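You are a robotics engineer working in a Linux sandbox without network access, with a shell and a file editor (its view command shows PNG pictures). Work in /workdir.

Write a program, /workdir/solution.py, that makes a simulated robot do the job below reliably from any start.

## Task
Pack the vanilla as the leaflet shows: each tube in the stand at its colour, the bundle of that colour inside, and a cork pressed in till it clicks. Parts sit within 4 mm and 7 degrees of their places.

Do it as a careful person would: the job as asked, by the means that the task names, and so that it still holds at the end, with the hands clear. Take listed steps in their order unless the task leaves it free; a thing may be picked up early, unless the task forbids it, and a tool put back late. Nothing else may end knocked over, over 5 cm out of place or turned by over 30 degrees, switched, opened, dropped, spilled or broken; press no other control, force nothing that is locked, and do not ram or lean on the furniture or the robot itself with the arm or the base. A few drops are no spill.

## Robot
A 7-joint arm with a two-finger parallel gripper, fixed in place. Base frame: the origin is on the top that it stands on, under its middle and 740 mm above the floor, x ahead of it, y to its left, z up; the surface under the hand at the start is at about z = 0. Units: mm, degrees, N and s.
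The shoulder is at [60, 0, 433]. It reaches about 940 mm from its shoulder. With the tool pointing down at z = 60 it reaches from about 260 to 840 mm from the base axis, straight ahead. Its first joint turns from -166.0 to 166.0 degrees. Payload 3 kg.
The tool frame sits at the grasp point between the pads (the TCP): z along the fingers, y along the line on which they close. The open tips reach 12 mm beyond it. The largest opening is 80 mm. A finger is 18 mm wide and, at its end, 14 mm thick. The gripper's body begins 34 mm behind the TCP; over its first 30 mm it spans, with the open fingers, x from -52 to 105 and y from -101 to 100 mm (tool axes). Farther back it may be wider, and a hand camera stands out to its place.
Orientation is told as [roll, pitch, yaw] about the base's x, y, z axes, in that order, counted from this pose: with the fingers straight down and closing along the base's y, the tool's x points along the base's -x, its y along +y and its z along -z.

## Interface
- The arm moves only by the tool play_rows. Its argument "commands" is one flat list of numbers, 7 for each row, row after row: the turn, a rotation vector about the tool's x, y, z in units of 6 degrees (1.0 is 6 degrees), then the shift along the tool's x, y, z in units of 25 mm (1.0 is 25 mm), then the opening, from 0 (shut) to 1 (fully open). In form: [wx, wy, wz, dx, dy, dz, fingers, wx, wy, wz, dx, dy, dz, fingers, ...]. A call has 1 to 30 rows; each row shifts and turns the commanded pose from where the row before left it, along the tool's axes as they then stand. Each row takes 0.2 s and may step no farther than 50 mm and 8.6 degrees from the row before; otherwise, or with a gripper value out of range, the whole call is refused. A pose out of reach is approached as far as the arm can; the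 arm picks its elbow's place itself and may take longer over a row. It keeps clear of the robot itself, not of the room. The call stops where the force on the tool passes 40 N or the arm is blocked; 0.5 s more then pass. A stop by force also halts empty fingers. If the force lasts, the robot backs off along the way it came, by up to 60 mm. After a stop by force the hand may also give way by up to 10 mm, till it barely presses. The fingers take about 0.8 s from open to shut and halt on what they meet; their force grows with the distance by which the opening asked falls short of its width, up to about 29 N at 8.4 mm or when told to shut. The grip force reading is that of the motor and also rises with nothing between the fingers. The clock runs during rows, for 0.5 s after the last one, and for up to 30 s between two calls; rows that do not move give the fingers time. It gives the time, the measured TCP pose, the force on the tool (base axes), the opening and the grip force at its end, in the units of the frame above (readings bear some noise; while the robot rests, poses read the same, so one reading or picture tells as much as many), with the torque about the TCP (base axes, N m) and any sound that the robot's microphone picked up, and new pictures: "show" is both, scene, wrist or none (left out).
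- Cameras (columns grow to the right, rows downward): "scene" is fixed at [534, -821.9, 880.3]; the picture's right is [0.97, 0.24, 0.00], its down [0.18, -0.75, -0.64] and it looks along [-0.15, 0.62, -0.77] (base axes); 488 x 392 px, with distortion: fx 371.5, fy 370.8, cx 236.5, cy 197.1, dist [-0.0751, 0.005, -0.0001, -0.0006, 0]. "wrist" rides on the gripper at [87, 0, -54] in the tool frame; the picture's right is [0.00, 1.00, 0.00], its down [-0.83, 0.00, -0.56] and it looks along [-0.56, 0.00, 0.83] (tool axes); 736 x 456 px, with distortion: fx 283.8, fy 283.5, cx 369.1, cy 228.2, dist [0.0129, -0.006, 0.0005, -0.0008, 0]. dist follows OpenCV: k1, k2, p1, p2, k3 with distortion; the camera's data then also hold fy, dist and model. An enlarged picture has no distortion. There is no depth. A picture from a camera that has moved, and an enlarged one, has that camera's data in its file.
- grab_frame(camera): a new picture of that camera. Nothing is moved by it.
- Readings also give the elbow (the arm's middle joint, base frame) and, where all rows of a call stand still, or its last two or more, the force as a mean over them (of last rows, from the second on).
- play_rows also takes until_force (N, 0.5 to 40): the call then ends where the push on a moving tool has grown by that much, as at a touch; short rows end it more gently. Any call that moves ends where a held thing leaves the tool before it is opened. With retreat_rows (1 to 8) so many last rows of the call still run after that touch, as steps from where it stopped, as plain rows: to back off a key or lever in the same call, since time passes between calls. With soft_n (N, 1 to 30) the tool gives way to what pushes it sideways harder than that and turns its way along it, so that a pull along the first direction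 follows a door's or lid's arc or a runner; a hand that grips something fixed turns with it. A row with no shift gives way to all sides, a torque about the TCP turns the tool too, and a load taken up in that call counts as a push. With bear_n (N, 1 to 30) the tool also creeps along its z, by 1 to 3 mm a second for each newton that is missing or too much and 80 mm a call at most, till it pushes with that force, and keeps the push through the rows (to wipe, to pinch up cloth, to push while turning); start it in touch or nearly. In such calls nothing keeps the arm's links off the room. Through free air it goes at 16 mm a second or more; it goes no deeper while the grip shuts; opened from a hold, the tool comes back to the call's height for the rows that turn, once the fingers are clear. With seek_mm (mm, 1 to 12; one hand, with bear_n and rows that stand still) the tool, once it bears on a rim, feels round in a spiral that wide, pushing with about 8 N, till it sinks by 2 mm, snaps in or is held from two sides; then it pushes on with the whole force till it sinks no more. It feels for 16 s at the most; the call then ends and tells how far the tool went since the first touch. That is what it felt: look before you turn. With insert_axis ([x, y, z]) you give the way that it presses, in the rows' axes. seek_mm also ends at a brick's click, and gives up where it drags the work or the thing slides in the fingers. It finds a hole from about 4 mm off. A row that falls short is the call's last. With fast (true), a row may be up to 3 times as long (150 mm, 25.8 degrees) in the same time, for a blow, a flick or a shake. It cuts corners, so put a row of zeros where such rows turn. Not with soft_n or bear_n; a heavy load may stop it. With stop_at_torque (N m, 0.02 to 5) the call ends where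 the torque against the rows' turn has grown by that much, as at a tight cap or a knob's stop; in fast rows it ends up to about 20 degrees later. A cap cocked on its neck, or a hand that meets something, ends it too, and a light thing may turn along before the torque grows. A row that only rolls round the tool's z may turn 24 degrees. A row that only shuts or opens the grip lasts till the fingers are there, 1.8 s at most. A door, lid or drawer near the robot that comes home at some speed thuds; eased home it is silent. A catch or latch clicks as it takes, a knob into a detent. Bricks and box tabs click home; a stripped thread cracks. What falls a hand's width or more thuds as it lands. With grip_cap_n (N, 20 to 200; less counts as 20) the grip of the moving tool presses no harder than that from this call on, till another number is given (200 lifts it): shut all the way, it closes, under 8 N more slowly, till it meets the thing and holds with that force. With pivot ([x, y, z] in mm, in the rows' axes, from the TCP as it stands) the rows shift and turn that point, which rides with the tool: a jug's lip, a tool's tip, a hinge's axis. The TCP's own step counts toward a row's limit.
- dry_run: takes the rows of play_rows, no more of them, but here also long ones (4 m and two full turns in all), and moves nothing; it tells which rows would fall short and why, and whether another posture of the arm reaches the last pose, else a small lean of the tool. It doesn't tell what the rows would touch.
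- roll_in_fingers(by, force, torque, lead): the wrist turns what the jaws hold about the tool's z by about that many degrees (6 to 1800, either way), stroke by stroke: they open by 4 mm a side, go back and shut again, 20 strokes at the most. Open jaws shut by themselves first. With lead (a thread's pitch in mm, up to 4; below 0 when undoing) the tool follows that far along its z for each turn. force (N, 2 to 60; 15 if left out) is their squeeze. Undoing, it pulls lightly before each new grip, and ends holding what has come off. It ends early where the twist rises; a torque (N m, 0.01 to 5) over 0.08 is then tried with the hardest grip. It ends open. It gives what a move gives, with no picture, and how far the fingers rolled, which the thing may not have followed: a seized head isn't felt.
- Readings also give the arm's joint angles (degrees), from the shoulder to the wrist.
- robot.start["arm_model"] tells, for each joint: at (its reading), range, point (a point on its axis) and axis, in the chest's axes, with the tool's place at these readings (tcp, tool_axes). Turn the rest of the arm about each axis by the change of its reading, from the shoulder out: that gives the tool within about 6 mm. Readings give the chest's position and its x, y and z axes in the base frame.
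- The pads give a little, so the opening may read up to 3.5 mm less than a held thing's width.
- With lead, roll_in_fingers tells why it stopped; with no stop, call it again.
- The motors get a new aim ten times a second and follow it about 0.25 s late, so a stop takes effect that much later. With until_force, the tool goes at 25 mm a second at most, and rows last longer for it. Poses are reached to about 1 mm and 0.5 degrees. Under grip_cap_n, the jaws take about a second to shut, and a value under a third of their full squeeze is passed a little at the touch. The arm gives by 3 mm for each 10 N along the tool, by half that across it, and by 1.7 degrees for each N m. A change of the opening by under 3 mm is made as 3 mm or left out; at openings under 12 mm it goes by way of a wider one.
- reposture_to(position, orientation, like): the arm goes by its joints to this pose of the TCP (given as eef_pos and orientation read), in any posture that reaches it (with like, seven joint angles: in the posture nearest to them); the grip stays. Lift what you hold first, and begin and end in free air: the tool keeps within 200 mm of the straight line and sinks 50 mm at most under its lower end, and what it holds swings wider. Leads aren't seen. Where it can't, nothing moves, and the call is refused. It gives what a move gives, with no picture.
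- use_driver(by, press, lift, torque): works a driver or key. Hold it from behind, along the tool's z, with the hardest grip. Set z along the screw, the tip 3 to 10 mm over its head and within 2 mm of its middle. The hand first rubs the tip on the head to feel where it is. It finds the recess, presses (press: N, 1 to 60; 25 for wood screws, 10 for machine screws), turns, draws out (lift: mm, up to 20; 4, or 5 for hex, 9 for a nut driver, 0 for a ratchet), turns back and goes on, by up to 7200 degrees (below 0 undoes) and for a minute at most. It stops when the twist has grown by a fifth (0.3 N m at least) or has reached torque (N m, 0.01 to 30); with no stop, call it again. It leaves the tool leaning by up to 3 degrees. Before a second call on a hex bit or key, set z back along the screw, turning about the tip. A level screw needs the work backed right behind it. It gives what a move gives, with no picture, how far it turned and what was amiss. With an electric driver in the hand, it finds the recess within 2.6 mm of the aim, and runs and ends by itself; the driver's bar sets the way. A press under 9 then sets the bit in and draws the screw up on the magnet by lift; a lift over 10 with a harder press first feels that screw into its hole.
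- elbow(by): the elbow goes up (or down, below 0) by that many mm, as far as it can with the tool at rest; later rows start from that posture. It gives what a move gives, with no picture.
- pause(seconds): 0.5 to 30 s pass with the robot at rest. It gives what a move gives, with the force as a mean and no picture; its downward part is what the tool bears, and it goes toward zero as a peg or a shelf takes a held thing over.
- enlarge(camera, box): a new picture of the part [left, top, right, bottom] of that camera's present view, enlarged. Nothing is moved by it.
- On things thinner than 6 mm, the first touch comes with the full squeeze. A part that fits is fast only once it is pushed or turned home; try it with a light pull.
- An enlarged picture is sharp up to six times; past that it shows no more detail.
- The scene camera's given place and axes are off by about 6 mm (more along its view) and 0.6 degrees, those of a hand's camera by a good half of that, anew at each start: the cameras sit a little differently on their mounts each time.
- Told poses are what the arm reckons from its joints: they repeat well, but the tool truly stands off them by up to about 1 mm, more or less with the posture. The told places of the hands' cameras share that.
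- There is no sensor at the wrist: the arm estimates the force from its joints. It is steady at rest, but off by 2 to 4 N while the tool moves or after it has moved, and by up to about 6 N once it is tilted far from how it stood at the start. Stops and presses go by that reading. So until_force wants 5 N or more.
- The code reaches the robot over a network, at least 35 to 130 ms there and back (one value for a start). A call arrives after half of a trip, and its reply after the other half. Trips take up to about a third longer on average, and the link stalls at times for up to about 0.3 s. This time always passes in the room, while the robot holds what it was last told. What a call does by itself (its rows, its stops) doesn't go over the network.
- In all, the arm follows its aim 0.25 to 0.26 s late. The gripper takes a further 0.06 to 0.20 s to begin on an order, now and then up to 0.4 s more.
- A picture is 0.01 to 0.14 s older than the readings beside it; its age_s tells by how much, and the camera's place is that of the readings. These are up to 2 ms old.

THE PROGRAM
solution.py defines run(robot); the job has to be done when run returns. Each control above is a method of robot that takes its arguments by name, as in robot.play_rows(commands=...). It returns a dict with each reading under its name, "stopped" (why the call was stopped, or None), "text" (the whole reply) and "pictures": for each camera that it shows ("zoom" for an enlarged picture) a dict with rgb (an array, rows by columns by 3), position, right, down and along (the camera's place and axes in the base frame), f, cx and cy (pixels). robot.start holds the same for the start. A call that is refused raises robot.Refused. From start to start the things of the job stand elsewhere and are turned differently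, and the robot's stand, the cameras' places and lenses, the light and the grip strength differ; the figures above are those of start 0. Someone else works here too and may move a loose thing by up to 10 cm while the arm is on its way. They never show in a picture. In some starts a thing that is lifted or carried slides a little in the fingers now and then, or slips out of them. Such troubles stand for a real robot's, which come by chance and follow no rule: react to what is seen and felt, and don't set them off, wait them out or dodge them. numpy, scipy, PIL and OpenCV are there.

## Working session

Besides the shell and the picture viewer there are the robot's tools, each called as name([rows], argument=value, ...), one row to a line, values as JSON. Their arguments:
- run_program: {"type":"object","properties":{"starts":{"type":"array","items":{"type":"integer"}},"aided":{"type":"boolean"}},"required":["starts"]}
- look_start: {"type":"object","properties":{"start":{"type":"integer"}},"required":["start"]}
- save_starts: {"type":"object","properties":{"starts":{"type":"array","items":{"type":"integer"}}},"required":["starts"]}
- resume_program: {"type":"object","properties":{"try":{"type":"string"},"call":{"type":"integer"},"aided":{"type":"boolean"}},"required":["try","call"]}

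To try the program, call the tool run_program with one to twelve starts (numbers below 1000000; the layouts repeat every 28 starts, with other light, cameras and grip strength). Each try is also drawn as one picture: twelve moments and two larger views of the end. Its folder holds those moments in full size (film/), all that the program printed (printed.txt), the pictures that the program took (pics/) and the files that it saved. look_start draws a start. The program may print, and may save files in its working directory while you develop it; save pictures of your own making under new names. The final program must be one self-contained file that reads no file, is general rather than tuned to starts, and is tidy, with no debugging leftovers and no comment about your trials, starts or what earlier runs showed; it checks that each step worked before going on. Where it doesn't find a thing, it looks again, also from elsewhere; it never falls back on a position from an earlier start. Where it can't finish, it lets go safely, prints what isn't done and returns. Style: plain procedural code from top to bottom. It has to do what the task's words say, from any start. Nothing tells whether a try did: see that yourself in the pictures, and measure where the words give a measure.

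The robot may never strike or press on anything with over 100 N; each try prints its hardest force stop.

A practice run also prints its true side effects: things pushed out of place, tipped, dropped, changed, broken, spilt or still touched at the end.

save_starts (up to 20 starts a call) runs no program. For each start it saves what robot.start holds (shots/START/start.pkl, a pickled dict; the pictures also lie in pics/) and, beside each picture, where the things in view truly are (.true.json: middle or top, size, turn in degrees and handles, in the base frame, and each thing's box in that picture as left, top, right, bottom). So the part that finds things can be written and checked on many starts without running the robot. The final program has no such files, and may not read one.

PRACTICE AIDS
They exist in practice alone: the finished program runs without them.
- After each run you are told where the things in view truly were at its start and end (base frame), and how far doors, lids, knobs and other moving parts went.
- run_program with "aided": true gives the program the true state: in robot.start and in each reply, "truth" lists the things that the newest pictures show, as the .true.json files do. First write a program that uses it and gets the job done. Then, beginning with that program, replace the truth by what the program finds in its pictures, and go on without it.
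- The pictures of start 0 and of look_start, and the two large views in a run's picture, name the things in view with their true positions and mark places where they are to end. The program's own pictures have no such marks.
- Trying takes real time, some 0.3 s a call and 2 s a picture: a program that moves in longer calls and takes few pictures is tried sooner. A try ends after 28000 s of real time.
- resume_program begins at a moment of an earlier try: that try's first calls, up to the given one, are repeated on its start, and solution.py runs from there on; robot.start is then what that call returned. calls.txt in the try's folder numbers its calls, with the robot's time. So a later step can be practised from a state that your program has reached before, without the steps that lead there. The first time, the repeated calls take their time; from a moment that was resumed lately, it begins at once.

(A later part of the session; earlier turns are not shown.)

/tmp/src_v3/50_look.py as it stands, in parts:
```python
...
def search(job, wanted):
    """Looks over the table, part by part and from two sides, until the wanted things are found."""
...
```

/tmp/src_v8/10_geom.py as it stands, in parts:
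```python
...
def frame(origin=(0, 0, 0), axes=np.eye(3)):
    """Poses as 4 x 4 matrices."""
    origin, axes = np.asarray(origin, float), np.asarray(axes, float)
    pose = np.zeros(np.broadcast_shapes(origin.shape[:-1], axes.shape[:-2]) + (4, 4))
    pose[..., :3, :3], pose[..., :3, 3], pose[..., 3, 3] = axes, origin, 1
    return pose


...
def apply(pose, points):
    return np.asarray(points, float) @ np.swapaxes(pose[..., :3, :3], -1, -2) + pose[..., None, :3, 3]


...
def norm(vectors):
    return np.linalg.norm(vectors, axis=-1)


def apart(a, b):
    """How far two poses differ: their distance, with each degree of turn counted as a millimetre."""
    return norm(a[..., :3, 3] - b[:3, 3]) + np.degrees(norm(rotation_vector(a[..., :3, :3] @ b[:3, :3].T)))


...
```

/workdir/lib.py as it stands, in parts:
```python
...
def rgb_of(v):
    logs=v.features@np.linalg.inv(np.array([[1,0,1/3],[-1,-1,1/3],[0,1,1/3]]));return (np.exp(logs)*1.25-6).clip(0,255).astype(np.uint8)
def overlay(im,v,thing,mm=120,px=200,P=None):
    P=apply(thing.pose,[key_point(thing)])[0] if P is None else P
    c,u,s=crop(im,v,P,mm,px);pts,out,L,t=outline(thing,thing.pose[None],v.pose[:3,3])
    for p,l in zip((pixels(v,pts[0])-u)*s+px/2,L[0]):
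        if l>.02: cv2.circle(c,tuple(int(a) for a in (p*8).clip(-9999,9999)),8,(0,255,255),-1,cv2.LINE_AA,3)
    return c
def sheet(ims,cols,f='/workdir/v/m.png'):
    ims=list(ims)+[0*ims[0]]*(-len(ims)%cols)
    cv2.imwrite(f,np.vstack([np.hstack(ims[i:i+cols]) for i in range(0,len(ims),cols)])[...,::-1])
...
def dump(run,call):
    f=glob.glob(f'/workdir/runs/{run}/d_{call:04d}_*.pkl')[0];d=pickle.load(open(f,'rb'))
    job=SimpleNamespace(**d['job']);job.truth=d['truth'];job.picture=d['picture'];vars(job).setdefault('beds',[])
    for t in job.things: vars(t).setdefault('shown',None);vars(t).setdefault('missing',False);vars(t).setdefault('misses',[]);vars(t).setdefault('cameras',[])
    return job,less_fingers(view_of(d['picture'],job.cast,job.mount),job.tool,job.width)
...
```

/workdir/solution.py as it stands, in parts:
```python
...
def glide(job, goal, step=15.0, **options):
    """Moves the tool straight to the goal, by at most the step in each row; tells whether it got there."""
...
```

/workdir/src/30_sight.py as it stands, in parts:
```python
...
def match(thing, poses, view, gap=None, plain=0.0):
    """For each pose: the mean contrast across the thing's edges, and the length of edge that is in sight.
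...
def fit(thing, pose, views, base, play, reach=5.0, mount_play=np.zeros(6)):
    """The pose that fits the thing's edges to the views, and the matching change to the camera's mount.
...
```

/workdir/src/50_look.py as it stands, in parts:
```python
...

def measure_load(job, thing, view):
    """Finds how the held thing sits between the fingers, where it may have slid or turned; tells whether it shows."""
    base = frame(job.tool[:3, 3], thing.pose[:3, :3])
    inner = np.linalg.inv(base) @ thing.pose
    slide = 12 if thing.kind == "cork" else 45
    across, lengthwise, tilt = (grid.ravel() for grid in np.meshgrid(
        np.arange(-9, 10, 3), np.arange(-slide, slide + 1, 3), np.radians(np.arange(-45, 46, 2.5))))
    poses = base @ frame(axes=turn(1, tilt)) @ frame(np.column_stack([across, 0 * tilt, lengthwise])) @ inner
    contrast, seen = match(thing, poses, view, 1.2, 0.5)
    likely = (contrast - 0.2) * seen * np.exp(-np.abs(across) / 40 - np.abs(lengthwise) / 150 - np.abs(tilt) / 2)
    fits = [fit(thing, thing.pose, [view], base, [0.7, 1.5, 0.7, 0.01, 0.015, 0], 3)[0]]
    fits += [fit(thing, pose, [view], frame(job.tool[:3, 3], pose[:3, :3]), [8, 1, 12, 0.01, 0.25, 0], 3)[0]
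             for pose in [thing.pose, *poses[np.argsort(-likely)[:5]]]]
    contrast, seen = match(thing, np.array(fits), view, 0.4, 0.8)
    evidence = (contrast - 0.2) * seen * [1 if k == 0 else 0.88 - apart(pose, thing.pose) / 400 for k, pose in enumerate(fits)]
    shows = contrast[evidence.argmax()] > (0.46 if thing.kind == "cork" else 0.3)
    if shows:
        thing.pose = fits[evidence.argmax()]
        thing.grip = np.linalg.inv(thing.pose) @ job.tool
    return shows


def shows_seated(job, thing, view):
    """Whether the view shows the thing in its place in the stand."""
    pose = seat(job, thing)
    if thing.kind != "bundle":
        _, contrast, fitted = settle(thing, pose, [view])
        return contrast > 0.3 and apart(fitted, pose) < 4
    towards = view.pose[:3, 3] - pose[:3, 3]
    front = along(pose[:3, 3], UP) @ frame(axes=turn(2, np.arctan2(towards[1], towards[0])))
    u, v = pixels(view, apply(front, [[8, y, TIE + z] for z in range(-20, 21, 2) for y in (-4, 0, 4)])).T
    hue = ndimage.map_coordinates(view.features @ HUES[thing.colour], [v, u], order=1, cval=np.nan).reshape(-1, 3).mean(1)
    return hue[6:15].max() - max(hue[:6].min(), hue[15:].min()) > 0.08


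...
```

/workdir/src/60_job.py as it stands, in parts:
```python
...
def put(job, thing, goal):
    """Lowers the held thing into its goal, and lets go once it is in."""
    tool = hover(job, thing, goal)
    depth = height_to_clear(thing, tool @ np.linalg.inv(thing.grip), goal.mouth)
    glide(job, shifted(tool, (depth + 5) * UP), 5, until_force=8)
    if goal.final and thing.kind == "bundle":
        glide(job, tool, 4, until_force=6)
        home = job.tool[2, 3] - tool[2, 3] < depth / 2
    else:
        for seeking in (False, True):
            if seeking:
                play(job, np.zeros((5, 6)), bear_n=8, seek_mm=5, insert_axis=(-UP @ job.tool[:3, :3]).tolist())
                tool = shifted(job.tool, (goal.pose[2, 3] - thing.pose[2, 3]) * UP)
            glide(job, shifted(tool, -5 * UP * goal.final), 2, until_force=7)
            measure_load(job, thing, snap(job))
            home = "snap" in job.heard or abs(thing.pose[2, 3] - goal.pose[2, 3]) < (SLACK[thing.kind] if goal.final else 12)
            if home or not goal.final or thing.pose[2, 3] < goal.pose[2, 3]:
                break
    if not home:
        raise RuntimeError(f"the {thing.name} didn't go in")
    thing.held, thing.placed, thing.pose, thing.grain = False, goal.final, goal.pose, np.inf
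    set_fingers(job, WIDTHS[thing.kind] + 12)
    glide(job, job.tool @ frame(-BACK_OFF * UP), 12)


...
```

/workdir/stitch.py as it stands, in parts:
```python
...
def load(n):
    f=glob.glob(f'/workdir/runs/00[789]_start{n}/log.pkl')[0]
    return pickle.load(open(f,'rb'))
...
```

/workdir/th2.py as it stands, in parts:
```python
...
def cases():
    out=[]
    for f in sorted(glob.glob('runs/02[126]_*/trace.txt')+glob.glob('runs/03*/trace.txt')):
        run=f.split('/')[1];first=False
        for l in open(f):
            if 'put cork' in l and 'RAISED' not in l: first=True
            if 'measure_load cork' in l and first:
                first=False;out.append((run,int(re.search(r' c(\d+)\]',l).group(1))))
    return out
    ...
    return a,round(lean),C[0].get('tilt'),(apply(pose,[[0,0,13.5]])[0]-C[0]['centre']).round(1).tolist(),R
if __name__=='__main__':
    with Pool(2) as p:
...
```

```bash
cd /workdir && export OMP_NUM_THREADS=1 OPENBLAS_NUM_THREADS=1 && cat > tb3.py <<'E'
import lib,re
from lib import *
from multiprocessing import Pool
import inspect as I
src=open('src/50_look.py').read();src=src[src.index('def measure_load'):src.index('def shows_seated')].replace('    shows = contrast','    job.dbg=(fits,contrast,seen,evidence)\n    shows = contrast');exec(src,vars(lib))
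def cases():
    out=[]
    for f in sorted(glob.glob('runs/01[6-9]*/trace.txt')+glob.glob('runs/02*/trace.txt')+glob.glob('runs/03*/trace.txt')):
        run=f.split('/')[1];first=False
        for l in open(f):
            if re.search(r'put \w+ bundle',l) and 'RAISED' not in l: first=True
            m=re.search(r' c(\d+)\] +measure_load \w+ bundle True .*grip \[(\S+), \S+ (\S+)\] rot \[\S+ (\S+),',l)
            if m and first:
                first=False;x,z,lean=map(float,m.groups()[1:])
                if abs(x+8.5)>1.3 or abs(z-34)>2: out.append((run,int(m.group(1))))
    return out
def one(a):
    j,v=dump(*a);H=[t for t in j.things if t.held]
    if not H: return
    t=H[0];p0=t.pose;C=[x for x in j.truth if x['name']==f'{t.colour} tied vanilla bundle']
    if not C: return
    im=rgb_of(v);P=apply(p0,[[0,0,-10]])[0];ims=[overlay(im,v,t,110,250,P)]
    lib.measure_load(j,t,v);fits,con,seen,ev=j.dbg;k=1+ev[1:].argmax();t.pose=fits[k];ims.append(overlay(im,v,t,110,250,P))
    E=lambda p:(round(float(norm((p[:3,3]-C[0]['centre'])[:2])),1),round(float(p[2,3]-C[0]['centre'][2])),round(float(np.degrees(np.arccos(abs(p[2,2])))),1))
    raw=(con-.2)*seen
    return ims,a,'tilt',C[0]['tilt'],'prior',E(p0),'fit0',E(fits[0]),'alt',E(fits[k]),'apart',round(float(apart(fits[k],p0)),1),'ratio',round(float(raw[k]/raw[0]),2),con[[0,k]].round(2),seen[[0,k]].round()
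if __name__=='__main__':
    with Pool(2) as p: R=[r for r in p.map(one,cases(),2) if r]
    for r in R: print(*r[1:])
    sheet([i for r in R if r[1][0] in('016_start1','021_start62','032_start59','016_start4') for i in r[0]][:12],6)
E
time timeout 400 python3 tb3.py | sed "s/'//g; s/, /,/g"
```

```text
(016_start1,235) tilt 1 prior (0.3,1,0.1) fit0 (0.4,0,0.2) alt (2.0,0,2.5) apart 4.7 ratio 1.16 [0.75 0.84] [128. 128.]
(016_start4,223) tilt 179 prior (0.8,0,0.0) fit0 (2.4,0,0.2) alt (3.7,1,0.9) apart 4.3 ratio 1.02 [0.72 0.74] [126. 123.]
(016_start4,255) tilt 0 prior (0.5,1,0.1) fit0 (1.4,1,0.3) alt (2.0,0,2.0) apart 4.2 ratio 1.05 [0.78 0.81] [134. 132.]
(016_start5,238) tilt 179 prior (2.1,2,0.2) fit0 (2.1,2,0.2) alt (1.6,0,1.1) apart 5.1 ratio 1.28 [0.74 0.89] [122. 122.]
(016_start7,232) tilt 0 prior (0.5,0,0.0) fit0 (0.3,0,0.3) alt (0.7,-1,0.9) apart 2.2 ratio 0.99 [0.85 0.86] [122. 120.]
(016_start9,236) tilt 0 prior (0.4,0,0.0) fit0 (0.5,0,0.3) alt (2.4,1,1.8) apart 4.4 ratio 1.25 [0.74 0.87] [125. 125.]
(017_start12,257) tilt 1 prior (0.7,1,0.1) fit0 (0.2,1,0.3) alt (1.0,0,1.8) apart 2.9 ratio 1.08 [0.79 0.84] [128. 128.]
(017_start13,203) tilt 1 prior (0.9,0,0.1) fit0 (0.8,0,0.3) alt (0.6,0,1.0) apart 2.6 ratio 1.03 [0.84 0.86] [128. 128.]
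(017_start13,229) tilt 179 prior (0.6,1,0.1) fit0 (0.9,0,0.2) alt (1.6,0,3.0) apart 4.6 ratio 1.1 [0.83 0.88] [122. 123.]
(017_start20,489) tilt 2 prior (3.9,-1,0.1) fit0 (3.8,-1,0.2) alt (1.1,0,0.2) apart 3.4 ratio 1.4 [0.68 0.87] [122. 122.]
(019_start0,254) tilt 180 prior (0.7,1,0.2) fit0 (0.4,0,0.3) alt (1.3,1,0.7) apart 2.2 ratio 1.15 [0.69 0.75] [118. 120.]
(019_start21,161) tilt 178 prior (2.6,0,0.1) fit0 (2.5,0,0.1) alt (1.8,0,0.8) apart 5.2 ratio 1.21 [0.72 0.82] [115. 116.]
(021_start60,192) tilt 0 prior (1.1,1,0.1) fit0 (1.4,0,0.1) alt (1.8,0,1.8) apart 4.5 ratio 1.22 [0.73 0.85] [120. 120.]
(021_start60,297) tilt 178 prior (2.0,1,0.1) fit0 (2.1,1,0.2) alt (0.4,0,0.6) apart 3.2 ratio 1.23 [0.69 0.8 ] [120. 120.]
(021_start61,243) tilt 179 prior (2.3,2,0.2) fit0 (3.0,2,0.5) alt (1.2,0,3.8) apart 7.2 ratio 1.42 [0.65 0.84] [122. 122.]
(021_start62,254) tilt 0 prior (1.3,1,0.0) fit0 (1.0,1,0.3) alt (1.4,1,2.2) apart 4.9 ratio 1.17 [0.77 0.86] [128. 129.]
(021_start62,284) tilt 1 prior (1.1,0,0.1) fit0 (0.7,0,0.4) alt (2.1,0,2.1) apart 5.3 ratio 1.2 [0.79 0.89] [127. 129.]
(021_start63,226) tilt 180 prior (0.5,0,0.0) fit0 (0.9,0,0.1) alt (1.1,0,0.4) apart 1.9 ratio 1.0 [0.87 0.87] [114. 115.]
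(021_start64,192) tilt 0 prior (1.4,1,0.2) fit0 (1.0,1,0.4) alt (1.2,0,0.3) apart 2.7 ratio 1.15 [0.77 0.85] [126. 126.]
(022_start67,189) tilt 178 prior (3.9,2,nan) fit0 (3.7,2,0.0) alt (1.5,-2,0.5) apart 7.0 ratio 2.47 [0.4  0.68] [114. 118.]
(022_start67,221) tilt 180 prior (3.2,-1,0.1) fit0 (3.1,-1,0.1) alt (0.8,-1,0.4) apart 4.2 ratio 1.25 [0.66 0.78] [118. 118.]
(022_start67,255) tilt 180 prior (4.4,0,nan) fit0 (4.1,-1,0.2) alt (1.5,-1,0.2) apart 4.0 ratio 2.49 [0.42 0.74] [113. 113.]
(022_start70,217) tilt 1 prior (2.4,-1,0.1) fit0 (2.2,0,0.2) alt (0.8,0,2.7) apart 6.1 ratio 1.28 [0.74 0.89] [120. 121.]
(022_start70,275) tilt 4 prior (2.8,1,0.1) fit0 (2.5,1,0.2) alt (0.8,0,3.1) apart 7.0 ratio 1.22 [0.74 0.85] [120. 122.]
(022_start73,477) tilt 4 prior (4.8,0,0.2) fit0 (4.4,0,0.1) alt (0.3,0,3.7) apart 8.3 ratio 1.36 [0.69 0.86] [118. 120.]
(022_start75,215) tilt 180 prior (3.2,0,0.2) fit0 (3.0,0,0.3) alt (1.4,1,0.8) apart 5.3 ratio 1.62 [0.59 0.84] [120. 120.]
(026_start40,483) tilt 1 prior (2.8,2,0.2) fit0 (2.5,2,0.5) alt (0.9,1,1.5) apart 5.3 ratio 1.27 [0.69 0.82] [122. 123.]
(026_start45,247) tilt 0 prior (0.9,1,0.3) fit0 (0.8,0,0.4) alt (0.6,0,0.4) apart 1.8 ratio 1.12 [0.81 0.9 ] [134. 132.]
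(026_start73,370) tilt 5 prior (4.2,-1,0.1) fit0 (4.0,0,0.3) alt (1.1,-1,4.6) apart 8.8 ratio 1.25 [0.74 0.86] [117. 119.]
(030_start59,365) tilt 1 prior (2.6,2,0.1) fit0 (2.8,2,0.0) alt (2.2,0,1.7) apart 7.2 ratio 1.33 [0.72 0.88] [120. 122.]
(030_start59,391) tilt 179 prior (1.0,-2,0.1) fit0 (1.3,-1,0.3) alt (1.6,0,0.4) apart 3.0 ratio 1.59 [0.57 0.78] [122. 122.]
(030_start71,600) tilt 5 prior (2.6,2,0.2) fit0 (2.7,2,0.3) alt (1.5,1,3.0) apart 7.0 ratio 1.28 [0.67 0.8 ] [116. 118.]
(030_start72,269) tilt 2 prior (2.2,1,0.2) fit0 (2.2,1,0.4) alt (2.0,1,0.7) apart 4.3 ratio 1.4 [0.69 0.89] [121. 120.]
(030_start72,298) tilt 0 prior (0.8,2,0.2) fit0 (1.4,1,0.1) alt (1.7,1,2.5) apart 4.7 ratio 1.17 [0.76 0.86] [128. 128.]
(030_start72,334) tilt 116 prior (1.0,-16,89.9) fit0 (1.3,-17,89.8) alt (1.7,-18,89.6) apart 2.3 ratio 1.5 [0.35 0.41] [107. 114.]
(030_start72,362) tilt 178 prior (1.7,1,0.1) fit0 (1.8,1,0.2) alt (1.5,0,3.0) apart 6.6 ratio 1.35 [0.7  0.87] [128. 128.]
(030_start72,393) tilt 1 prior (1.1,2,0.1) fit0 (0.8,1,0.5) alt (2.1,1,3.0) apart 4.8 ratio 1.22 [0.73 0.84] [129. 128.]
(030_start72,422) tilt 1 prior (0.0,2,0.4) fit0 (0.7,2,0.5) alt (2.2,1,1.7) apart 4.0 ratio 1.26 [0.7  0.83] [128. 128.]
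(030_start74,322) tilt 180 prior (0.9,2,0.1) fit0 (1.2,1,0.3) alt (1.8,0,2.6) apart 5.2 ratio 1.37 [0.71 0.88] [129. 133.]
(030_start74,352) tilt 2 prior (2.4,1,0.0) fit0 (2.3,1,0.2) alt (1.5,0,3.1) apart 7.2 ratio 1.47 [0.68 0.86] [125. 134.]
(030_start77,267) tilt 179 prior (1.1,0,0.0) fit0 (1.1,0,0.2) alt (0.9,0,0.3) apart 1.3 ratio 0.99 [0.85 0.85] [121. 118.]
(031_start58,393) tilt 0 prior (0.3,2,0.1) fit0 (0.6,2,0.2) alt (0.9,1,1.2) apart 2.5 ratio 0.94 [0.85 0.81] [131. 131.]
(031_start59,181) tilt 1 prior (0.8,1,0.2) fit0 (1.5,0,0.2) alt (2.6,0,2.2) apart 4.6 ratio 1.17 [0.8 0.9] [129. 129.]
(031_start59,256) tilt 180 prior (3.1,0,0.1) fit0 (2.8,0,0.3) alt (1.7,0,1.2) apart 5.8 ratio 1.58 [0.6  0.83] [118. 118.]
(031_start61,382) tilt 179 prior (0.7,11,0.2) fit0 (0.6,11,0.3) alt (0.8,0,2.2) apart 13.1 ratio 2.09 [0.46 0.72] [114. 116.]
(031_start66,317) tilt 0 prior (2.1,2,0.2) fit0 (2.3,1,0.2) alt (1.1,0,0.5) apart 3.1 ratio 1.24 [0.76 0.89] [137. 137.]
(031_start72,243) tilt 3 prior (4.2,2,0.1) fit0 (4.1,2,0.1) alt (1.5,0,4.9) apart 10.7 ratio 1.33 [0.73 0.9 ] [120. 122.]
(031_start72,306) tilt 0 prior (0.9,2,nan) fit0 (1.0,1,0.1) alt (1.4,0,0.3) apart 3.1 ratio 1.35 [0.68 0.84] [128. 128.]
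(031_start72,395) tilt 180 prior (1.6,1,0.0) fit0 (1.5,1,0.2) alt (1.2,2,0.0) apart 2.4 ratio 1.39 [0.7  0.86] [123. 130.]
(032_start58,174) tilt 178 prior (3.1,1,0.2) fit0 (2.6,2,0.4) alt (0.5,1,2.9) apart 6.4 ratio 1.2 [0.72 0.82] [119. 122.]
(032_start59,189) tilt 0 prior (0.7,1,0.2) fit0 (0.8,0,0.1) alt (2.2,0,2.8) apart 4.8 ratio 1.15 [0.79 0.87] [128. 129.]
(032_start66,178) tilt 1 prior (1.1,-1,0.2) fit0 (1.6,0,0.3) alt (1.6,0,0.4) apart 3.1 ratio 1.23 [0.75 0.87] [128. 128.]/workdir/tb3.py:24: RuntimeWarning: invalid value encountered in arccos
  E=lambda p:(round(float(norm((p[:3,3]-C[0]['centre'])[:2])),1),round(float(p[2,3]-C[0]['centre'][2])),round(float(np.degrees(np.arccos(abs(p[2,2])))),1))
/workdir/tb3.py:24: RuntimeWarning: invalid value encountered in arccos
  E=lambda p:(round(float(norm((p[:3,3]-C[0]['centre'])[:2])),1),round(float(p[2,3]-C[0]['centre'][2])),round(float(np.degrees(np.arccos(abs(p[2,2])))),1))

real	0m36.253s
user	1m5.482s
sys	0m3.423s
```

View /workdir/v/m.png

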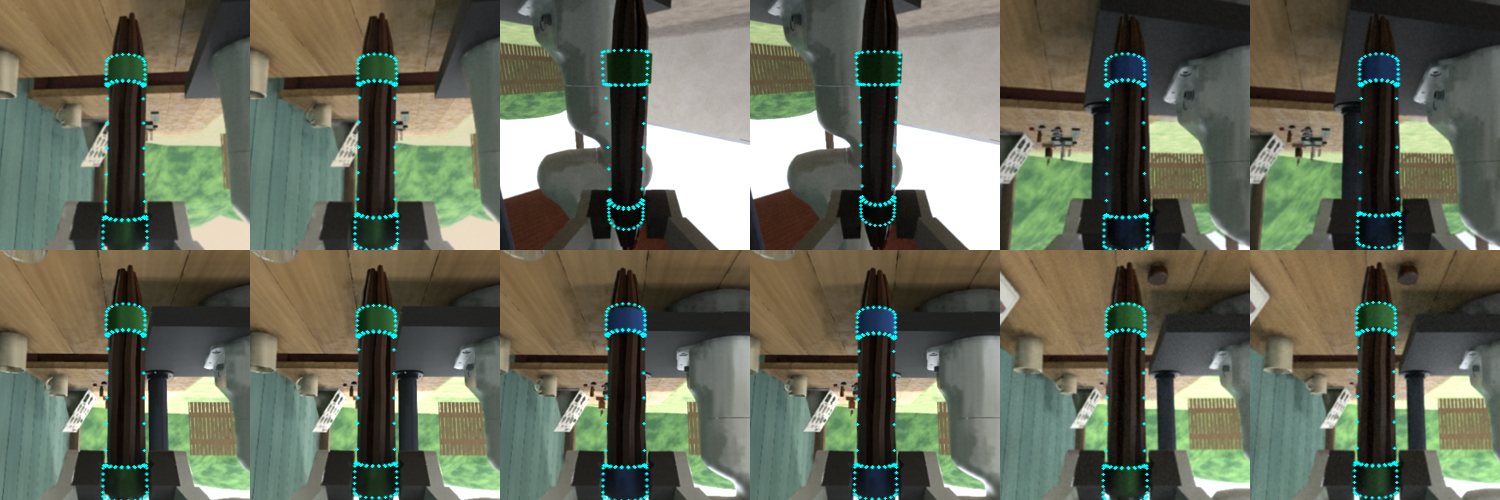

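```bash
cd /workdir && export OMP_NUM_THREADS=1 OPENBLAS_NUM_THREADS=1 && python3 - <<'E'
s=open('tb3.py').read()
s=s.replace("if abs(x+8.5)>1.3 or abs(z-34)>2: out.append","out.append")
s=s[:s.index("    im=rgb_of(v)")]+'''    lib.measure_load(j,t,v);fits=list(j.dbg[0]);t.pose=p0
    base=frame(j.tool[:3,3],p0[:3,:3])
    for a_,b_ in ((0.15,12),(0.3,12),(0.6,12)): fits.append(fit(t,p0,[v],base,[a_,1,b_,0.01,0.25,0],3)[0])
    fits=np.array(fits);con,seen=match(t,fits,v,0.4,0.8);tilt=min(C[0]['tilt'],180-C[0]['tilt'])
    if tilt>30: return
    return dict(a=a,raw=(con-.2)*seen,apart=np.array([apart(p,p0) for p in fits]),pos=norm((fits[:,:3,3]-C[0]['centre'])[:,:2]),ang=np.degrees(np.arccos(np.abs(fits[:,2,2]).clip(0,1)))-tilt)
if __name__=='__main__':
    with Pool(2) as p: R=[r for r in p.map(one,cases(),2) if r]
    pickle.dump(R,open('/tmp/tb4.pkl','wb'))
'''
open('tb4.py','w').write(s)
open('tb5.py','w').write('''import pickle,numpy as np
R=pickle.load(open('/tmp/tb4.pkl','rb'));print(len(R))
for free in (.88,.82,.76,.7):
  for k,pv in [(7,0)]+[(k,pv) for k in (7,8,9) for pv in (.95,.88)]:
    P=[];A=[]
    for r in R:
        w=np.zeros(10);w[0]=1;w[1:7]=free-r['apart'][1:7]/400;w[k]=pv and pv-r['apart'][k]/400
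        i=(w*r['raw']).argmax();P.append(r['pos'][i]);A.append(r['ang'][i])
    P,A=np.array(P),np.abs(A);F=np.hypot(P,0.6*A)
    print(free,k,pv,'pos rms %.2f max %.1f ang rms %.2f max %.1f  n>2.2: %d n>3: %d'%(np.sqrt((P**2).mean()),P.max(),np.sqrt((A**2).mean()),A.max(),(F>2.2).sum(),(F>3).sum()))
''')
E
time timeout 500 python3 tb4.py; python3 tb5.py
```

```text
236
0.88 7 0 pos rms 1.17 max 2.6 ang rms 0.77 max 2.8  n>2.2: 13 n>3: 0
0.88 7 0.95 pos rms 1.11 max 2.4 ang rms 0.90 max 4.5  n>2.2: 10 n>3: 0
0.88 7 0.88 pos rms 1.17 max 2.6 ang rms 0.77 max 2.8  n>2.2: 13 n>3: 0
0.88 8 0.95 pos rms 1.11 max 2.4 ang rms 0.90 max 4.6  n>2.2: 10 n>3: 0
0.88 8 0.88 pos rms 1.17 max 2.6 ang rms 0.77 max 2.8  n>2.2: 13 n>3: 0
0.88 9 0.95 pos rms 1.11 max 2.4 ang rms 0.88 max 4.5  n>2.2: 9 n>3: 0
0.88 9 0.88 pos rms 1.17 max 2.6 ang rms 0.77 max 2.8  n>2.2: 13 n>3: 0
0.82 7 0 pos rms 1.15 max 2.6 ang rms 0.73 max 3.8  n>2.2: 13 n>3: 1
0.82 7 0.95 pos rms 1.14 max 2.9 ang rms 1.00 max 4.5  n>2.2: 14 n>3: 3
0.82 7 0.88 pos rms 1.14 max 2.6 ang rms 0.83 max 4.5  n>2.2: 14 n>3: 1
0.82 8 0.95 pos rms 1.14 max 2.9 ang rms 1.00 max 4.6  n>2.2: 14 n>3: 3
0.82 8 0.88 pos rms 1.14 max 2.6 ang rms 0.83 max 4.6  n>2.2: 14 n>3: 1
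0.82 9 0.95 pos rms 1.14 max 2.9 ang rms 0.99 max 4.5  n>2.2: 13 n>3: 3
0.82 9 0.88 pos rms 1.14 max 2.6 ang rms 0.83 max 4.5  n>2.2: 13 n>3: 1
0.76 7 0 pos rms 1.25 max 4.1 ang rms 0.83 max 4.7  n>2.2: 20 n>3: 5
0.76 7 0.95 pos rms 1.15 max 2.9 ang rms 1.04 max 4.7  n>2.2: 16 n>3: 4
0.76 7 0.88 pos rms 1.23 max 4.1 ang rms 1.00 max 4.7  n>2.2: 19 n>3: 7
0.76 8 0.95 pos rms 1.15 max 2.9 ang rms 1.04 max 4.7  n>2.2: 16 n>3: 4
0.76 8 0.88 pos rms 1.22 max 4.1 ang rms 1.00 max 4.7  n>2.2: 19 n>3: 7
0.76 9 0.95 pos rms 1.15 max 2.9 ang rms 1.03 max 4.7  n>2.2: 15 n>3: 4
0.76 9 0.88 pos rms 1.23 max 4.1 ang rms 1.00 max 4.7  n>2.2: 18 n>3: 7
0.7 7 0 pos rms 1.32 max 4.4 ang rms 0.85 max 4.7  n>2.2: 23 n>3: 8
0.7 7 0.95 pos rms 1.15 max 2.9 ang rms 1.04 max 4.7  n>2.2: 16 n>3: 4
0.7 7 0.88 pos rms 1.23 max 4.1 ang rms 1.01 max 4.7  n>2.2: 20 n>3: 7
0.7 8 0.95 pos rms 1.15 max 2.9 ang rms 1.04 max 4.7  n>2.2: 16 n>3: 4
0.7 8 0.88 pos rms 1.23 max 4.1 ang rms 1.01 max 4.7  n>2.2: 20 n>3: 7
0.7 9 0.95 pos rms 1.15 max 2.9 ang rms 1.03 max 4.7  n>2.2: 15 n>3: 4
0.7 9 0.88 pos rms 1.23 max 4.1 ang rms 1.00 max 4.7  n>2.2: 19 n>3: 7
real	2m50.944s
user	5m15.052s
sys	0m18.456s
```

```bash
cd /workdir && python3 - <<'E'
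p='src/60_job.py';s=open(p).read()
old='''        glide(job, tool, 4, until_force=6)
        home = job.tool'''
new='''        if glide(job, tool, 4, until_force=6):
            glide(job, tool)
        home = job.tool'''
assert old in s;open(p,'w').write(s.replace(old,new))
E
./build.sh final && python3 - <<'E'
import ast,re,collections,builtins
s=open('/workdir/solution.py').read();t=ast.parse(s)
loads=collections.Counter(n.id for n in ast.walk(t) if isinstance(n,ast.Name) and isinstance(n.ctx,ast.Load))
top=[n.name for n in t.body if isinstance(n,ast.FunctionDef)]+[x.id for n in t.body if isinstance(n,ast.Assign) for y in n.targets for x in ast.walk(y) if isinstance(x,ast.Name)]
imports=[a.asname or a.name for n in t.body if isinstance(n,(ast.Import,ast.ImportFrom)) for a in n.names]
print('unused',[n for n in top+imports if not loads[n]],'dups',[k for k,v in collections.Counter(top).items() if v>1])
for f in t.body:
    if isinstance(f,ast.FunctionDef):
        st={n.id for n in ast.walk(f) if isinstance(n,ast.Name) and isinstance(n.ctx,ast.Store)}|{a.arg for n in ast.walk(f) if isinstance(n,ast.arguments) for a in n.args}|{n.name for n in ast.walk(f) if isinstance(n,(ast.FunctionDef,ast.ExceptHandler)) and n.name and n is not f}
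        ld={n.id for n in ast.walk(f) if isinstance(n,ast.Name) and isinstance(n.ctx,ast.Load)}
        if st-ld-{'_'}: print(f.name,'unused local',st-ld-{'_'})
        u=ld-st-set(top)-set(imports)-set(dir(builtins))
        if u: print(f.name,'UNDEFINED',u)
print(max(map(len,s.split('\n'))),re.findall(r'open\(|truth|debug|start ?\d+|trial',s))
E
cp solution.py /tmp/final_v9.py; rm -rf /tmp/src_v9; cp -r src /tmp/src_v9
```

```text
1542 solution.py
unused ['run'] dups []
play UNDEFINED {'options'}
glide UNDEFINED {'options'}
140 []
```

run_program(starts=[98,99,100,101,102,103,104])

```text
start 98: the program ran to its end; ended at 681 s after 416 calls; force stops 0; side effects: none; picture: runs/033_start98/film.png
truly, at the start (base frame, mm): vanilla stand middle [271.0, -368.0, 17.0], turned 3.0 degrees; red label tube middle [298.0, -111.0, 75.0], turned -18.0 degrees; red tied vanilla bundle middle [295.0, -745.0, 22.0], turned -112.0 degrees; yellow label tube middle [96.0, -216.0, 75.0], turned -12.0 degrees; yellow tied vanilla bundle middle [334.0, -648.0, 22.0], turned -112.0 degrees; green label tube middle [245.0, -265.0, 75.0], turned 169.0 degrees; green tied vanilla bundle middle [276.0, -793.0, 22.0], turned -112.0 degrees; blue label tube middle [391.0, -250.0, 75.0], turned 140.0 degrees; blue tied vanilla bundle middle [314.0, -696.0, 22.0], turned -112.0 degrees; cork stopper middle [163.0, -536.0, 13.0], turned 62.0 degrees; cork stopper middle [295.0, -494.0, 13.0], turned -11.0 degrees; cork stopper middle [105.0, -558.0, 13.0], turned -8.0 degrees; cork stopper middle [40.0, -690.0, 13.0], turned -9.0 degrees; vanilla leaflet middle [537.0, -396.0, 133.0], turned -92.0 degrees; mug middle [540.0, 120.0, 48.0], turned 60.0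 degrees
truly, at the end (base frame, mm): vanilla stand middle [271.0, -368.0, 17.0], turned 3.0 degrees; red label tube middle [171.0, -372.0, 83.0], turned 78.0 degrees; red tied vanilla bundle middle [171.0, -371.0, 77.0], turned 174.0 degrees; yellow label tube middle [237.0, -369.0, 83.0], turned 71.0 degrees; yellow tied vanilla bundle middle [237.0, -367.0, 77.0], turned 161.0 degrees; green label tube middle [304.0, -366.0, 83.0], turned -167.0 degrees; green tied vanilla bundle middle [302.0, -366.0, 77.0], turned -174.0 degrees; blue label tube middle [369.0, -364.0, 83.0], turned 164.0 degrees; blue tied vanilla bundle middle [369.0, -364.0, 77.0], turned -174.0 degrees; cork stopper middle [369.0, -364.0, 159.0], turned 98.0 degrees; cork stopper middle [171.0, -372.0, 159.0], turned 2.0 degrees; cork stopper middle [304.0, -366.0, 159.0], turned 28.0 degrees; cork stopper middle [237.0, -369.0, 159.0], turned 26.0 degrees; vanilla leaflet middle [537.0, -396.0, 133.0], turned -92.0 degrees; drying rest middle [305.0, -720.0, 7.0], turned -112.0 degrees
All four tubes are in the stand, filled and corked.

start 99: the program ran to its end; ended at 707 s after 425 calls; force stops 0; side effects: none; picture: runs/033_start99/film.png
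truly, at the start (base frame, mm): vanilla stand middle [341.0, 531.0, 17.0], turned -76.0 degrees; red label tube middle [418.0, 740.0, 75.0], turned -23.0 degrees; red tied vanilla bundle middle [293.0, 226.0, 22.0], turned -99.0 degrees; yellow label tube middle [167.0, 731.0, 75.0], turned -66.0 degrees; yellow tied vanilla bundle middle [309.0, 328.0, 22.0], turned -99.0 degrees; green label tube middle [203.0, 618.0, 75.0], turned -166.0 degrees; green tied vanilla bundle middle [285.0, 174.0, 22.0], turned -99.0 degrees; blue label tube middle [366.0, 827.0, 75.0], turned -13.0 degrees; blue tied vanilla bundle middle [301.0, 277.0, 22.0], turned -99.0 degrees; cork stopper middle [231.0, 502.0, 13.0], turned -78.0 degrees; cork stopper middle [185.0, 318.0, 13.0], turned -3.0 degrees; cork stopper middle [141.0, 600.0, 13.0], turned -40.0 degrees; cork stopper middle [348.0, 62.0, 13.0], turned 45.0 degrees
truly, at the end (base frame, mm): vanilla stand middle [341.0, 531.0, 17.0], turned -76.0 degrees; red label tube middle [317.0, 627.0, 83.0], turned -34.0 degrees; red tied vanilla bundle middle [317.0, 624.0, 77.0], turned 74.0 degrees; yellow label tube middle [333.0, 564.0, 83.0], turned -54.0 degrees; yellow tied vanilla bundle middle [333.0, 564.0, 77.0], turned 113.0 degrees; green label tube middle [349.0, 500.0, 83.0], turned -129.0 degrees; green tied vanilla bundle middle [351.0, 499.0, 77.0], turned 114.0 degrees; blue label tube middle [365.0, 435.0, 83.0], turned -1.0 degrees; blue tied vanilla bundle middle [365.0, 436.0, 77.0], turned -174.0 degrees; cork stopper middle [333.0, 564.0, 159.0], turned -163.0 degrees; cork stopper middle [317.0, 627.0, 159.0], turned -28.0 degrees; cork stopper middle [349.0, 500.0, 159.0], turned -63.0 degrees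; cork stopper middle [365.0, 435.0, 159.0], turned 106.0 degrees; vanilla leaflet middle [543.0, 469.0, 133.0], turned -93.0 degrees; drying rest middle [297.0, 251.0, 7.0], turned -99.0 degrees
All four tubes are in the stand, filled and corked.

start 100: the program ran to its end; ended at 716 s after 411 calls; force stops 0; side effects: none; picture: runs/033_start100/film.png
truly, at the start (base frame, mm): vanilla stand middle [290.0, -269.0, 17.0], turned 72.0 degrees; red label tube middle [409.0, -30.0, 75.0], turned -84.0 degrees; red tied vanilla bundle middle [337.0, -575.0, 22.0], turned -78.0 degrees; yellow label tube middle [242.0, 126.0, 75.0], turned 38.0 degrees; yellow tied vanilla bundle middle [315.0, -473.0, 22.0], turned -78.0 degrees; green label tube middle [212.0, 1.0, 75.0], turned 171.0 degrees; green tied vanilla bundle middle [348.0, -626.0, 22.0], turned -78.0 degrees; blue label tube middle [341.0, 79.0, 75.0], turned 70.0 degrees; blue tied vanilla bundle middle [326.0, -524.0, 22.0], turned -78.0 degrees; cork stopper middle [422.0, -320.0, 13.0], turned 96.0 degrees; cork stopper middle [173.0, -509.0, 13.0], turned 135.0 degrees; cork stopper middle [125.0, -212.0, 13.0], turned 101.0 degrees; cork stopper middle [163.0, -734.0, 13.0], turned 159.0 degrees; vanilla leaflet middle [562.0, -255.0, 133.0], turned -90.0 degrees; drying rest middle [332.0, -550.0, 7.0], turned -78.0 degrees
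truly, at the end (base frame, mm): vanilla stand middle [290.0, -269.0, 17.0], turned 72.0 degrees; red label tube middle [258.0, -363.0, 83.0], turned -144.0 degrees; red tied vanilla bundle middle [259.0, -363.0, 77.0], turned 174.0 degrees; yellow label tube middle [280.0, -300.0, 83.0], turned 62.0 degrees; yellow tied vanilla bundle middle [279.0, -300.0, 77.0], turned 142.0 degrees; green label tube middle [300.0, -237.0, 83.0], turned 172.0 degrees; green tied vanilla bundle middle [301.0, -240.0, 77.0], turned -162.0 degrees; blue label tube middle [322.0, -175.0, 83.0], turned -1.0 degrees; blue tied vanilla bundle middle [322.0, -172.0, 77.0], turned -150.0 degrees; cork stopper middle [258.0, -363.0, 159.0], turned 98.0 degrees; cork stopper middle [280.0, -300.0, 159.0], turned 171.0 degrees; cork stopper middle [300.0, -237.0, 159.0], turned -6.0 degrees; cork stopper middle [322.0, -175.0, 159.0], turned -164.0 degrees; vanilla leaflet middle [562.0, -255.0, 133.0], turned -90.0 degrees; drying rest middle [332.0, -550.0, 7.0], turned -78.0 degrees
All four tubes are in the stand, filled and corked.

start 101: the program ran to its end; ended at 686 s after 417 calls; force stops 0; side effects: none; picture: runs/033_start101/film.png
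truly, at the start (base frame, mm): vanilla stand middle [444.0, -86.0, 17.0], turned 49.0 degrees; red label tube middle [490.0, 121.0, 75.0], turned -20.0 degrees; red tied vanilla bundle middle [673.0, -270.0, 22.0], turned -61.0 degrees; yellow label tube middle [256.0, 72.0, 75.0], turned 118.0 degrees; yellow tied vanilla bundle middle [622.0, -179.0, 22.0], turned -61.0 degrees; green label tube middle [303.0, -56.0, 75.0], turned -93.0 degrees; green tied vanilla bundle middle [698.0, -315.0, 22.0], turned -61.0 degrees; blue label tube middle [288.0, 140.0, 75.0], turned 169.0 degrees; blue tied vanilla bundle middle [647.0, -224.0, 22.0], turned -61.0 degrees; cork stopper middle [747.0, -144.0, 13.0], turned -166.0 degrees; cork stopper middle [587.0, -363.0, 13.0], turned 77.0 degrees; cork stopper middle [516.0, -169.0, 13.0], turned -36.0 degrees; cork stopper middle [764.0, -362.0, 13.0], turned -53.0 degrees; drying rest middle [660.0, -247.0, 7.0], turned -61.0 degrees; vanilla leaflet middle [697.0, 141.0, 133.0], turned -45.0 degrees
truly, at the end (base frame, mm): vanilla stand middle [444.0, -86.0, 17.0], turned 49.0 degrees; red label tube middle [379.0, -161.0, 83.0], turned -68.0 degrees; red tied vanilla bundle middle [378.0, -161.0, 77.0], turned -150.0 degrees; yellow label tube middle [423.0, -110.0, 83.0], turned 154.0 degrees; yellow tied vanilla bundle middle [422.0, -112.0, 77.0], turned 54.0 degrees; green label tube middle [466.0, -62.0, 83.0], turned 63.0 degrees; green tied vanilla bundle middle [466.0, -61.0, 77.0], turned 66.0 degrees; blue label tube middle [510.0, -12.0, 83.0], turned -71.0 degrees; blue tied vanilla bundle middle [510.0, -12.0, 77.0], turned -138.0 degrees; cork stopper middle [466.0, -62.0, 159.0], turned -167.0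 degrees; cork stopper middle [379.0, -161.0, 159.0], turned 90.0 degrees; cork stopper middle [423.0, -110.0, 159.0], turned -71.0 degrees; cork stopper middle [510.0, -12.0, 159.0], turned -28.0 degrees; drying rest middle [660.0, -247.0, 7.0], turned -61.0 degrees; vanilla leaflet middle [697.0, 141.0, 133.0], turned -45.0 degrees
All four tubes are in the stand, filled and corked.

start 102: the program ran to its end; ended at 944 s after 496 calls; force stops 0; side effects: none; picture: runs/033_start102/film.png
truly, at the start (base frame, mm): vanilla stand middle [417.0, 16.0, 17.0], turned -48.0 degrees; red label tube middle [592.0, 46.0, 75.0], turned -61.0 degrees; red tied vanilla bundle middle [233.0, -115.0, 22.0], turned -103.0 degrees; yellow label tube middle [654.0, 278.0, 75.0], turned -99.0 degrees; yellow tied vanilla bundle middle [257.0, -14.0, 22.0], turned -103.0 degrees; green label tube middle [559.0, -6.0, 75.0], turned 169.0 degrees; green tied vanilla bundle middle [222.0, -166.0, 22.0], turned -103.0 degrees; blue label tube middle [739.0, 126.0, 75.0], turned 158.0 degrees; blue tied vanilla bundle middle [245.0, -64.0, 22.0], turned -103.0 degrees; cork stopper middle [382.0, -235.0, 13.0], turned 114.0 degrees; cork stopper middle [249.0, -291.0, 13.0], turned -112.0 degrees; cork stopper middle [81.0, -194.0, 13.0], turned 86.0 degrees
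truly, at the end (base frame, mm): vanilla stand middle [417.0, 16.0, 17.0], turned -48.0 degrees; red label tube middle [350.0, 90.0, 83.0], turned -145.0 degrees; red tied vanilla bundle middle [353.0, 90.0, 77.0], turned 77.0 degrees; yellow label tube middle [395.0, 41.0, 83.0], turned -172.0 degrees; yellow tied vanilla bundle middle [396.0, 40.0, 77.0], turned 78.0 degrees; green label tube middle [440.0, -9.0, 83.0], turned 169.0 degrees; green tied vanilla bundle middle [439.0, -8.0, 77.0], turned 55.0 degrees; blue label tube middle [484.0, -58.0, 83.0], turned 134.0 degrees; blue tied vanilla bundle middle [482.0, -58.0, 77.0], turned 102.0 degrees; cork stopper middle [350.0, 90.0, 159.0], turned 174.0 degrees; cork stopper middle [484.0, -58.0, 159.0], turned -73.0 degrees; cork stopper middle [395.0, 41.0, 159.0], turned -51.0 degrees; cork stopper middle [440.0, -9.0, 159.0], turned 39.0 degrees; vanilla leaflet middle [631.0, -196.0, 133.0], turned -134.0 degrees; drying rest middle [239.0, -90.0, 7.0], turned -103.0 degrees
All four tubes are in the stand, filled and corked.

start 103: the program ran to its end; ended at 835 s after 471 calls; force stops 0; side effects: none; picture: runs/033_start103/film.png
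truly, at the start (base frame, mm): vanilla stand middle [575.0, 213.0, 17.0], turned -36.0 degrees; red label tube middle [817.0, 211.0, 75.0], turned -124.0 degrees; red tied vanilla bundle middle [463.0, -102.0, 22.0], turned -133.0 degrees; yellow label tube middle [692.0, 431.0, 75.0], turned -58.0 degrees; yellow tied vanilla bundle middle [534.0, -27.0, 22.0], turned -133.0 degrees; green label tube middle [761.0, 352.0, 75.0], turned -26.0 degrees; green tied vanilla bundle middle [428.0, -140.0, 22.0], turned -133.0 degrees; blue label tube middle [874.0, 375.0, 75.0], turned 155.0 degrees; blue tied vanilla bundle middle [499.0, -65.0, 22.0], turned -133.0 degrees; cork stopper middle [336.0, 159.0, 13.0], turned 108.0 degrees; cork stopper middle [697.0, 47.0, 13.0], turned -43.0 degrees; cork stopper middle [293.0, -28.0, 13.0], turned -38.0 degrees; cork stopper middle [251.0, 265.0, 13.0], turned -51.0 degrees
truly, at the end (base frame, mm): vanilla stand middle [575.0, 213.0, 17.0], turned -36.0 degrees; red label tube middle [495.0, 272.0, 83.0], turned -100.0 degrees; red tied vanilla bundle middle [495.0, 271.0, 77.0], turned 78.0 degrees; yellow label tube middle [549.0, 233.0, 83.0], turned -47.0 degrees; yellow tied vanilla bundle middle [548.0, 232.0, 77.0], turned -162.0 degrees; green label tube middle [602.0, 194.0, 83.0], turned -51.0 degrees; green tied vanilla bundle middle [602.0, 193.0, 77.0], turned -15.0 degrees; blue label tube middle [656.0, 156.0, 83.0], turned -85.0 degrees; blue tied vanilla bundle middle [656.0, 156.0, 77.0], turned 162.0 degrees; cork stopper middle [549.0, 233.0, 159.0], turned 120.0 degrees; cork stopper middle [656.0, 156.0, 159.0], turned -35.0 degrees; cork stopper middle [602.0, 194.0, 159.0], turned 82.0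 degrees; cork stopper middle [495.0, 272.0, 159.0], turned -63.0 degrees; drying rest middle [481.0, -83.0, 7.0], turned -133.0 degrees; vanilla leaflet middle [805.0, -27.0, 133.0], turned -135.0 degrees
Setback: the green bundle slipped out of the fingers.
Setback: the green bundle had to be freed first.
All four tubes are in the stand, filled and corked.

start 104: the program ran to its end; ended at 734 s after 435 calls; force stops 0; side effects: none; picture: runs/033_start104/film.png
truly, at the start (base frame, mm): vanilla stand middle [300.0, 255.0, 17.0], turned -81.0 degrees; red label tube middle [133.0, 364.0, 75.0], turned 69.0 degrees; red tied vanilla bundle middle [709.0, 343.0, 22.0], turned 1.0 degrees; yellow label tube middle [58.0, 338.0, 75.0], turned 116.0 degrees; yellow tied vanilla bundle middle [605.0, 341.0, 22.0], turned 1.0 degrees; green label tube middle [168.0, 215.0, 75.0], turned 25.0 degrees; green tied vanilla bundle middle [761.0, 344.0, 22.0], turned 1.0 degrees; blue label tube middle [-14.0, 445.0, 75.0], turned -29.0 degrees; blue tied vanilla bundle middle [657.0, 342.0, 22.0], turned 1.0 degrees; cork stopper middle [536.0, -1.0, 13.0], turned -137.0 degrees; cork stopper middle [643.0, 440.0, 13.0], turned 87.0 degrees; cork stopper middle [436.0, 321.0, 13.0], turned -87.0 degrees; cork stopper middle [646.0, 192.0, 13.0], turned 112.0 degrees; vanilla leaflet middle [348.0, 588.0, 133.0], turned -1.0 degrees; drying rest middle [683.0, 343.0, 7.0], turned 1.0 degrees
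truly, at the end (base frame, mm): vanilla stand middle [300.0, 255.0, 17.0], turned -81.0 degrees; red label tube middle [286.0, 353.0, 83.0], turned 44.0 degrees; red tied vanilla bundle middle [283.0, 352.0, 77.0], turned -127.0 degrees; yellow label tube middle [295.0, 288.0, 83.0], turned 92.0 degrees; yellow tied vanilla bundle middle [296.0, 288.0, 77.0], turned -78.0 degrees; green label tube middle [305.0, 222.0, 83.0], turned 85.0 degrees; green tied vanilla bundle middle [305.0, 223.0, 77.0], turned -44.0 degrees; blue label tube middle [315.0, 156.0, 83.0], turned 174.0 degrees; blue tied vanilla bundle middle [315.0, 159.0, 77.0], turned -90.0 degrees; cork stopper middle [305.0, 222.0, 159.0], turned -100.0 degrees; cork stopper middle [315.0, 156.0, 159.0], turned 171.0 degrees; cork stopper middle [286.0, 353.0, 159.0], turned -63.0 degrees; cork stopper middle [295.0, 288.0, 159.0], turned 136.0 degrees; vanilla leaflet middle [348.0, 588.0, 133.0], turned -1.0 degrees
All four tubes are in the stand, filled and corked.
```

```bash
cd /workdir; cmp solution.py /tmp/final_v9.py && echo same; wc -l solution.py
```

```text
same
1542 solution.py
```

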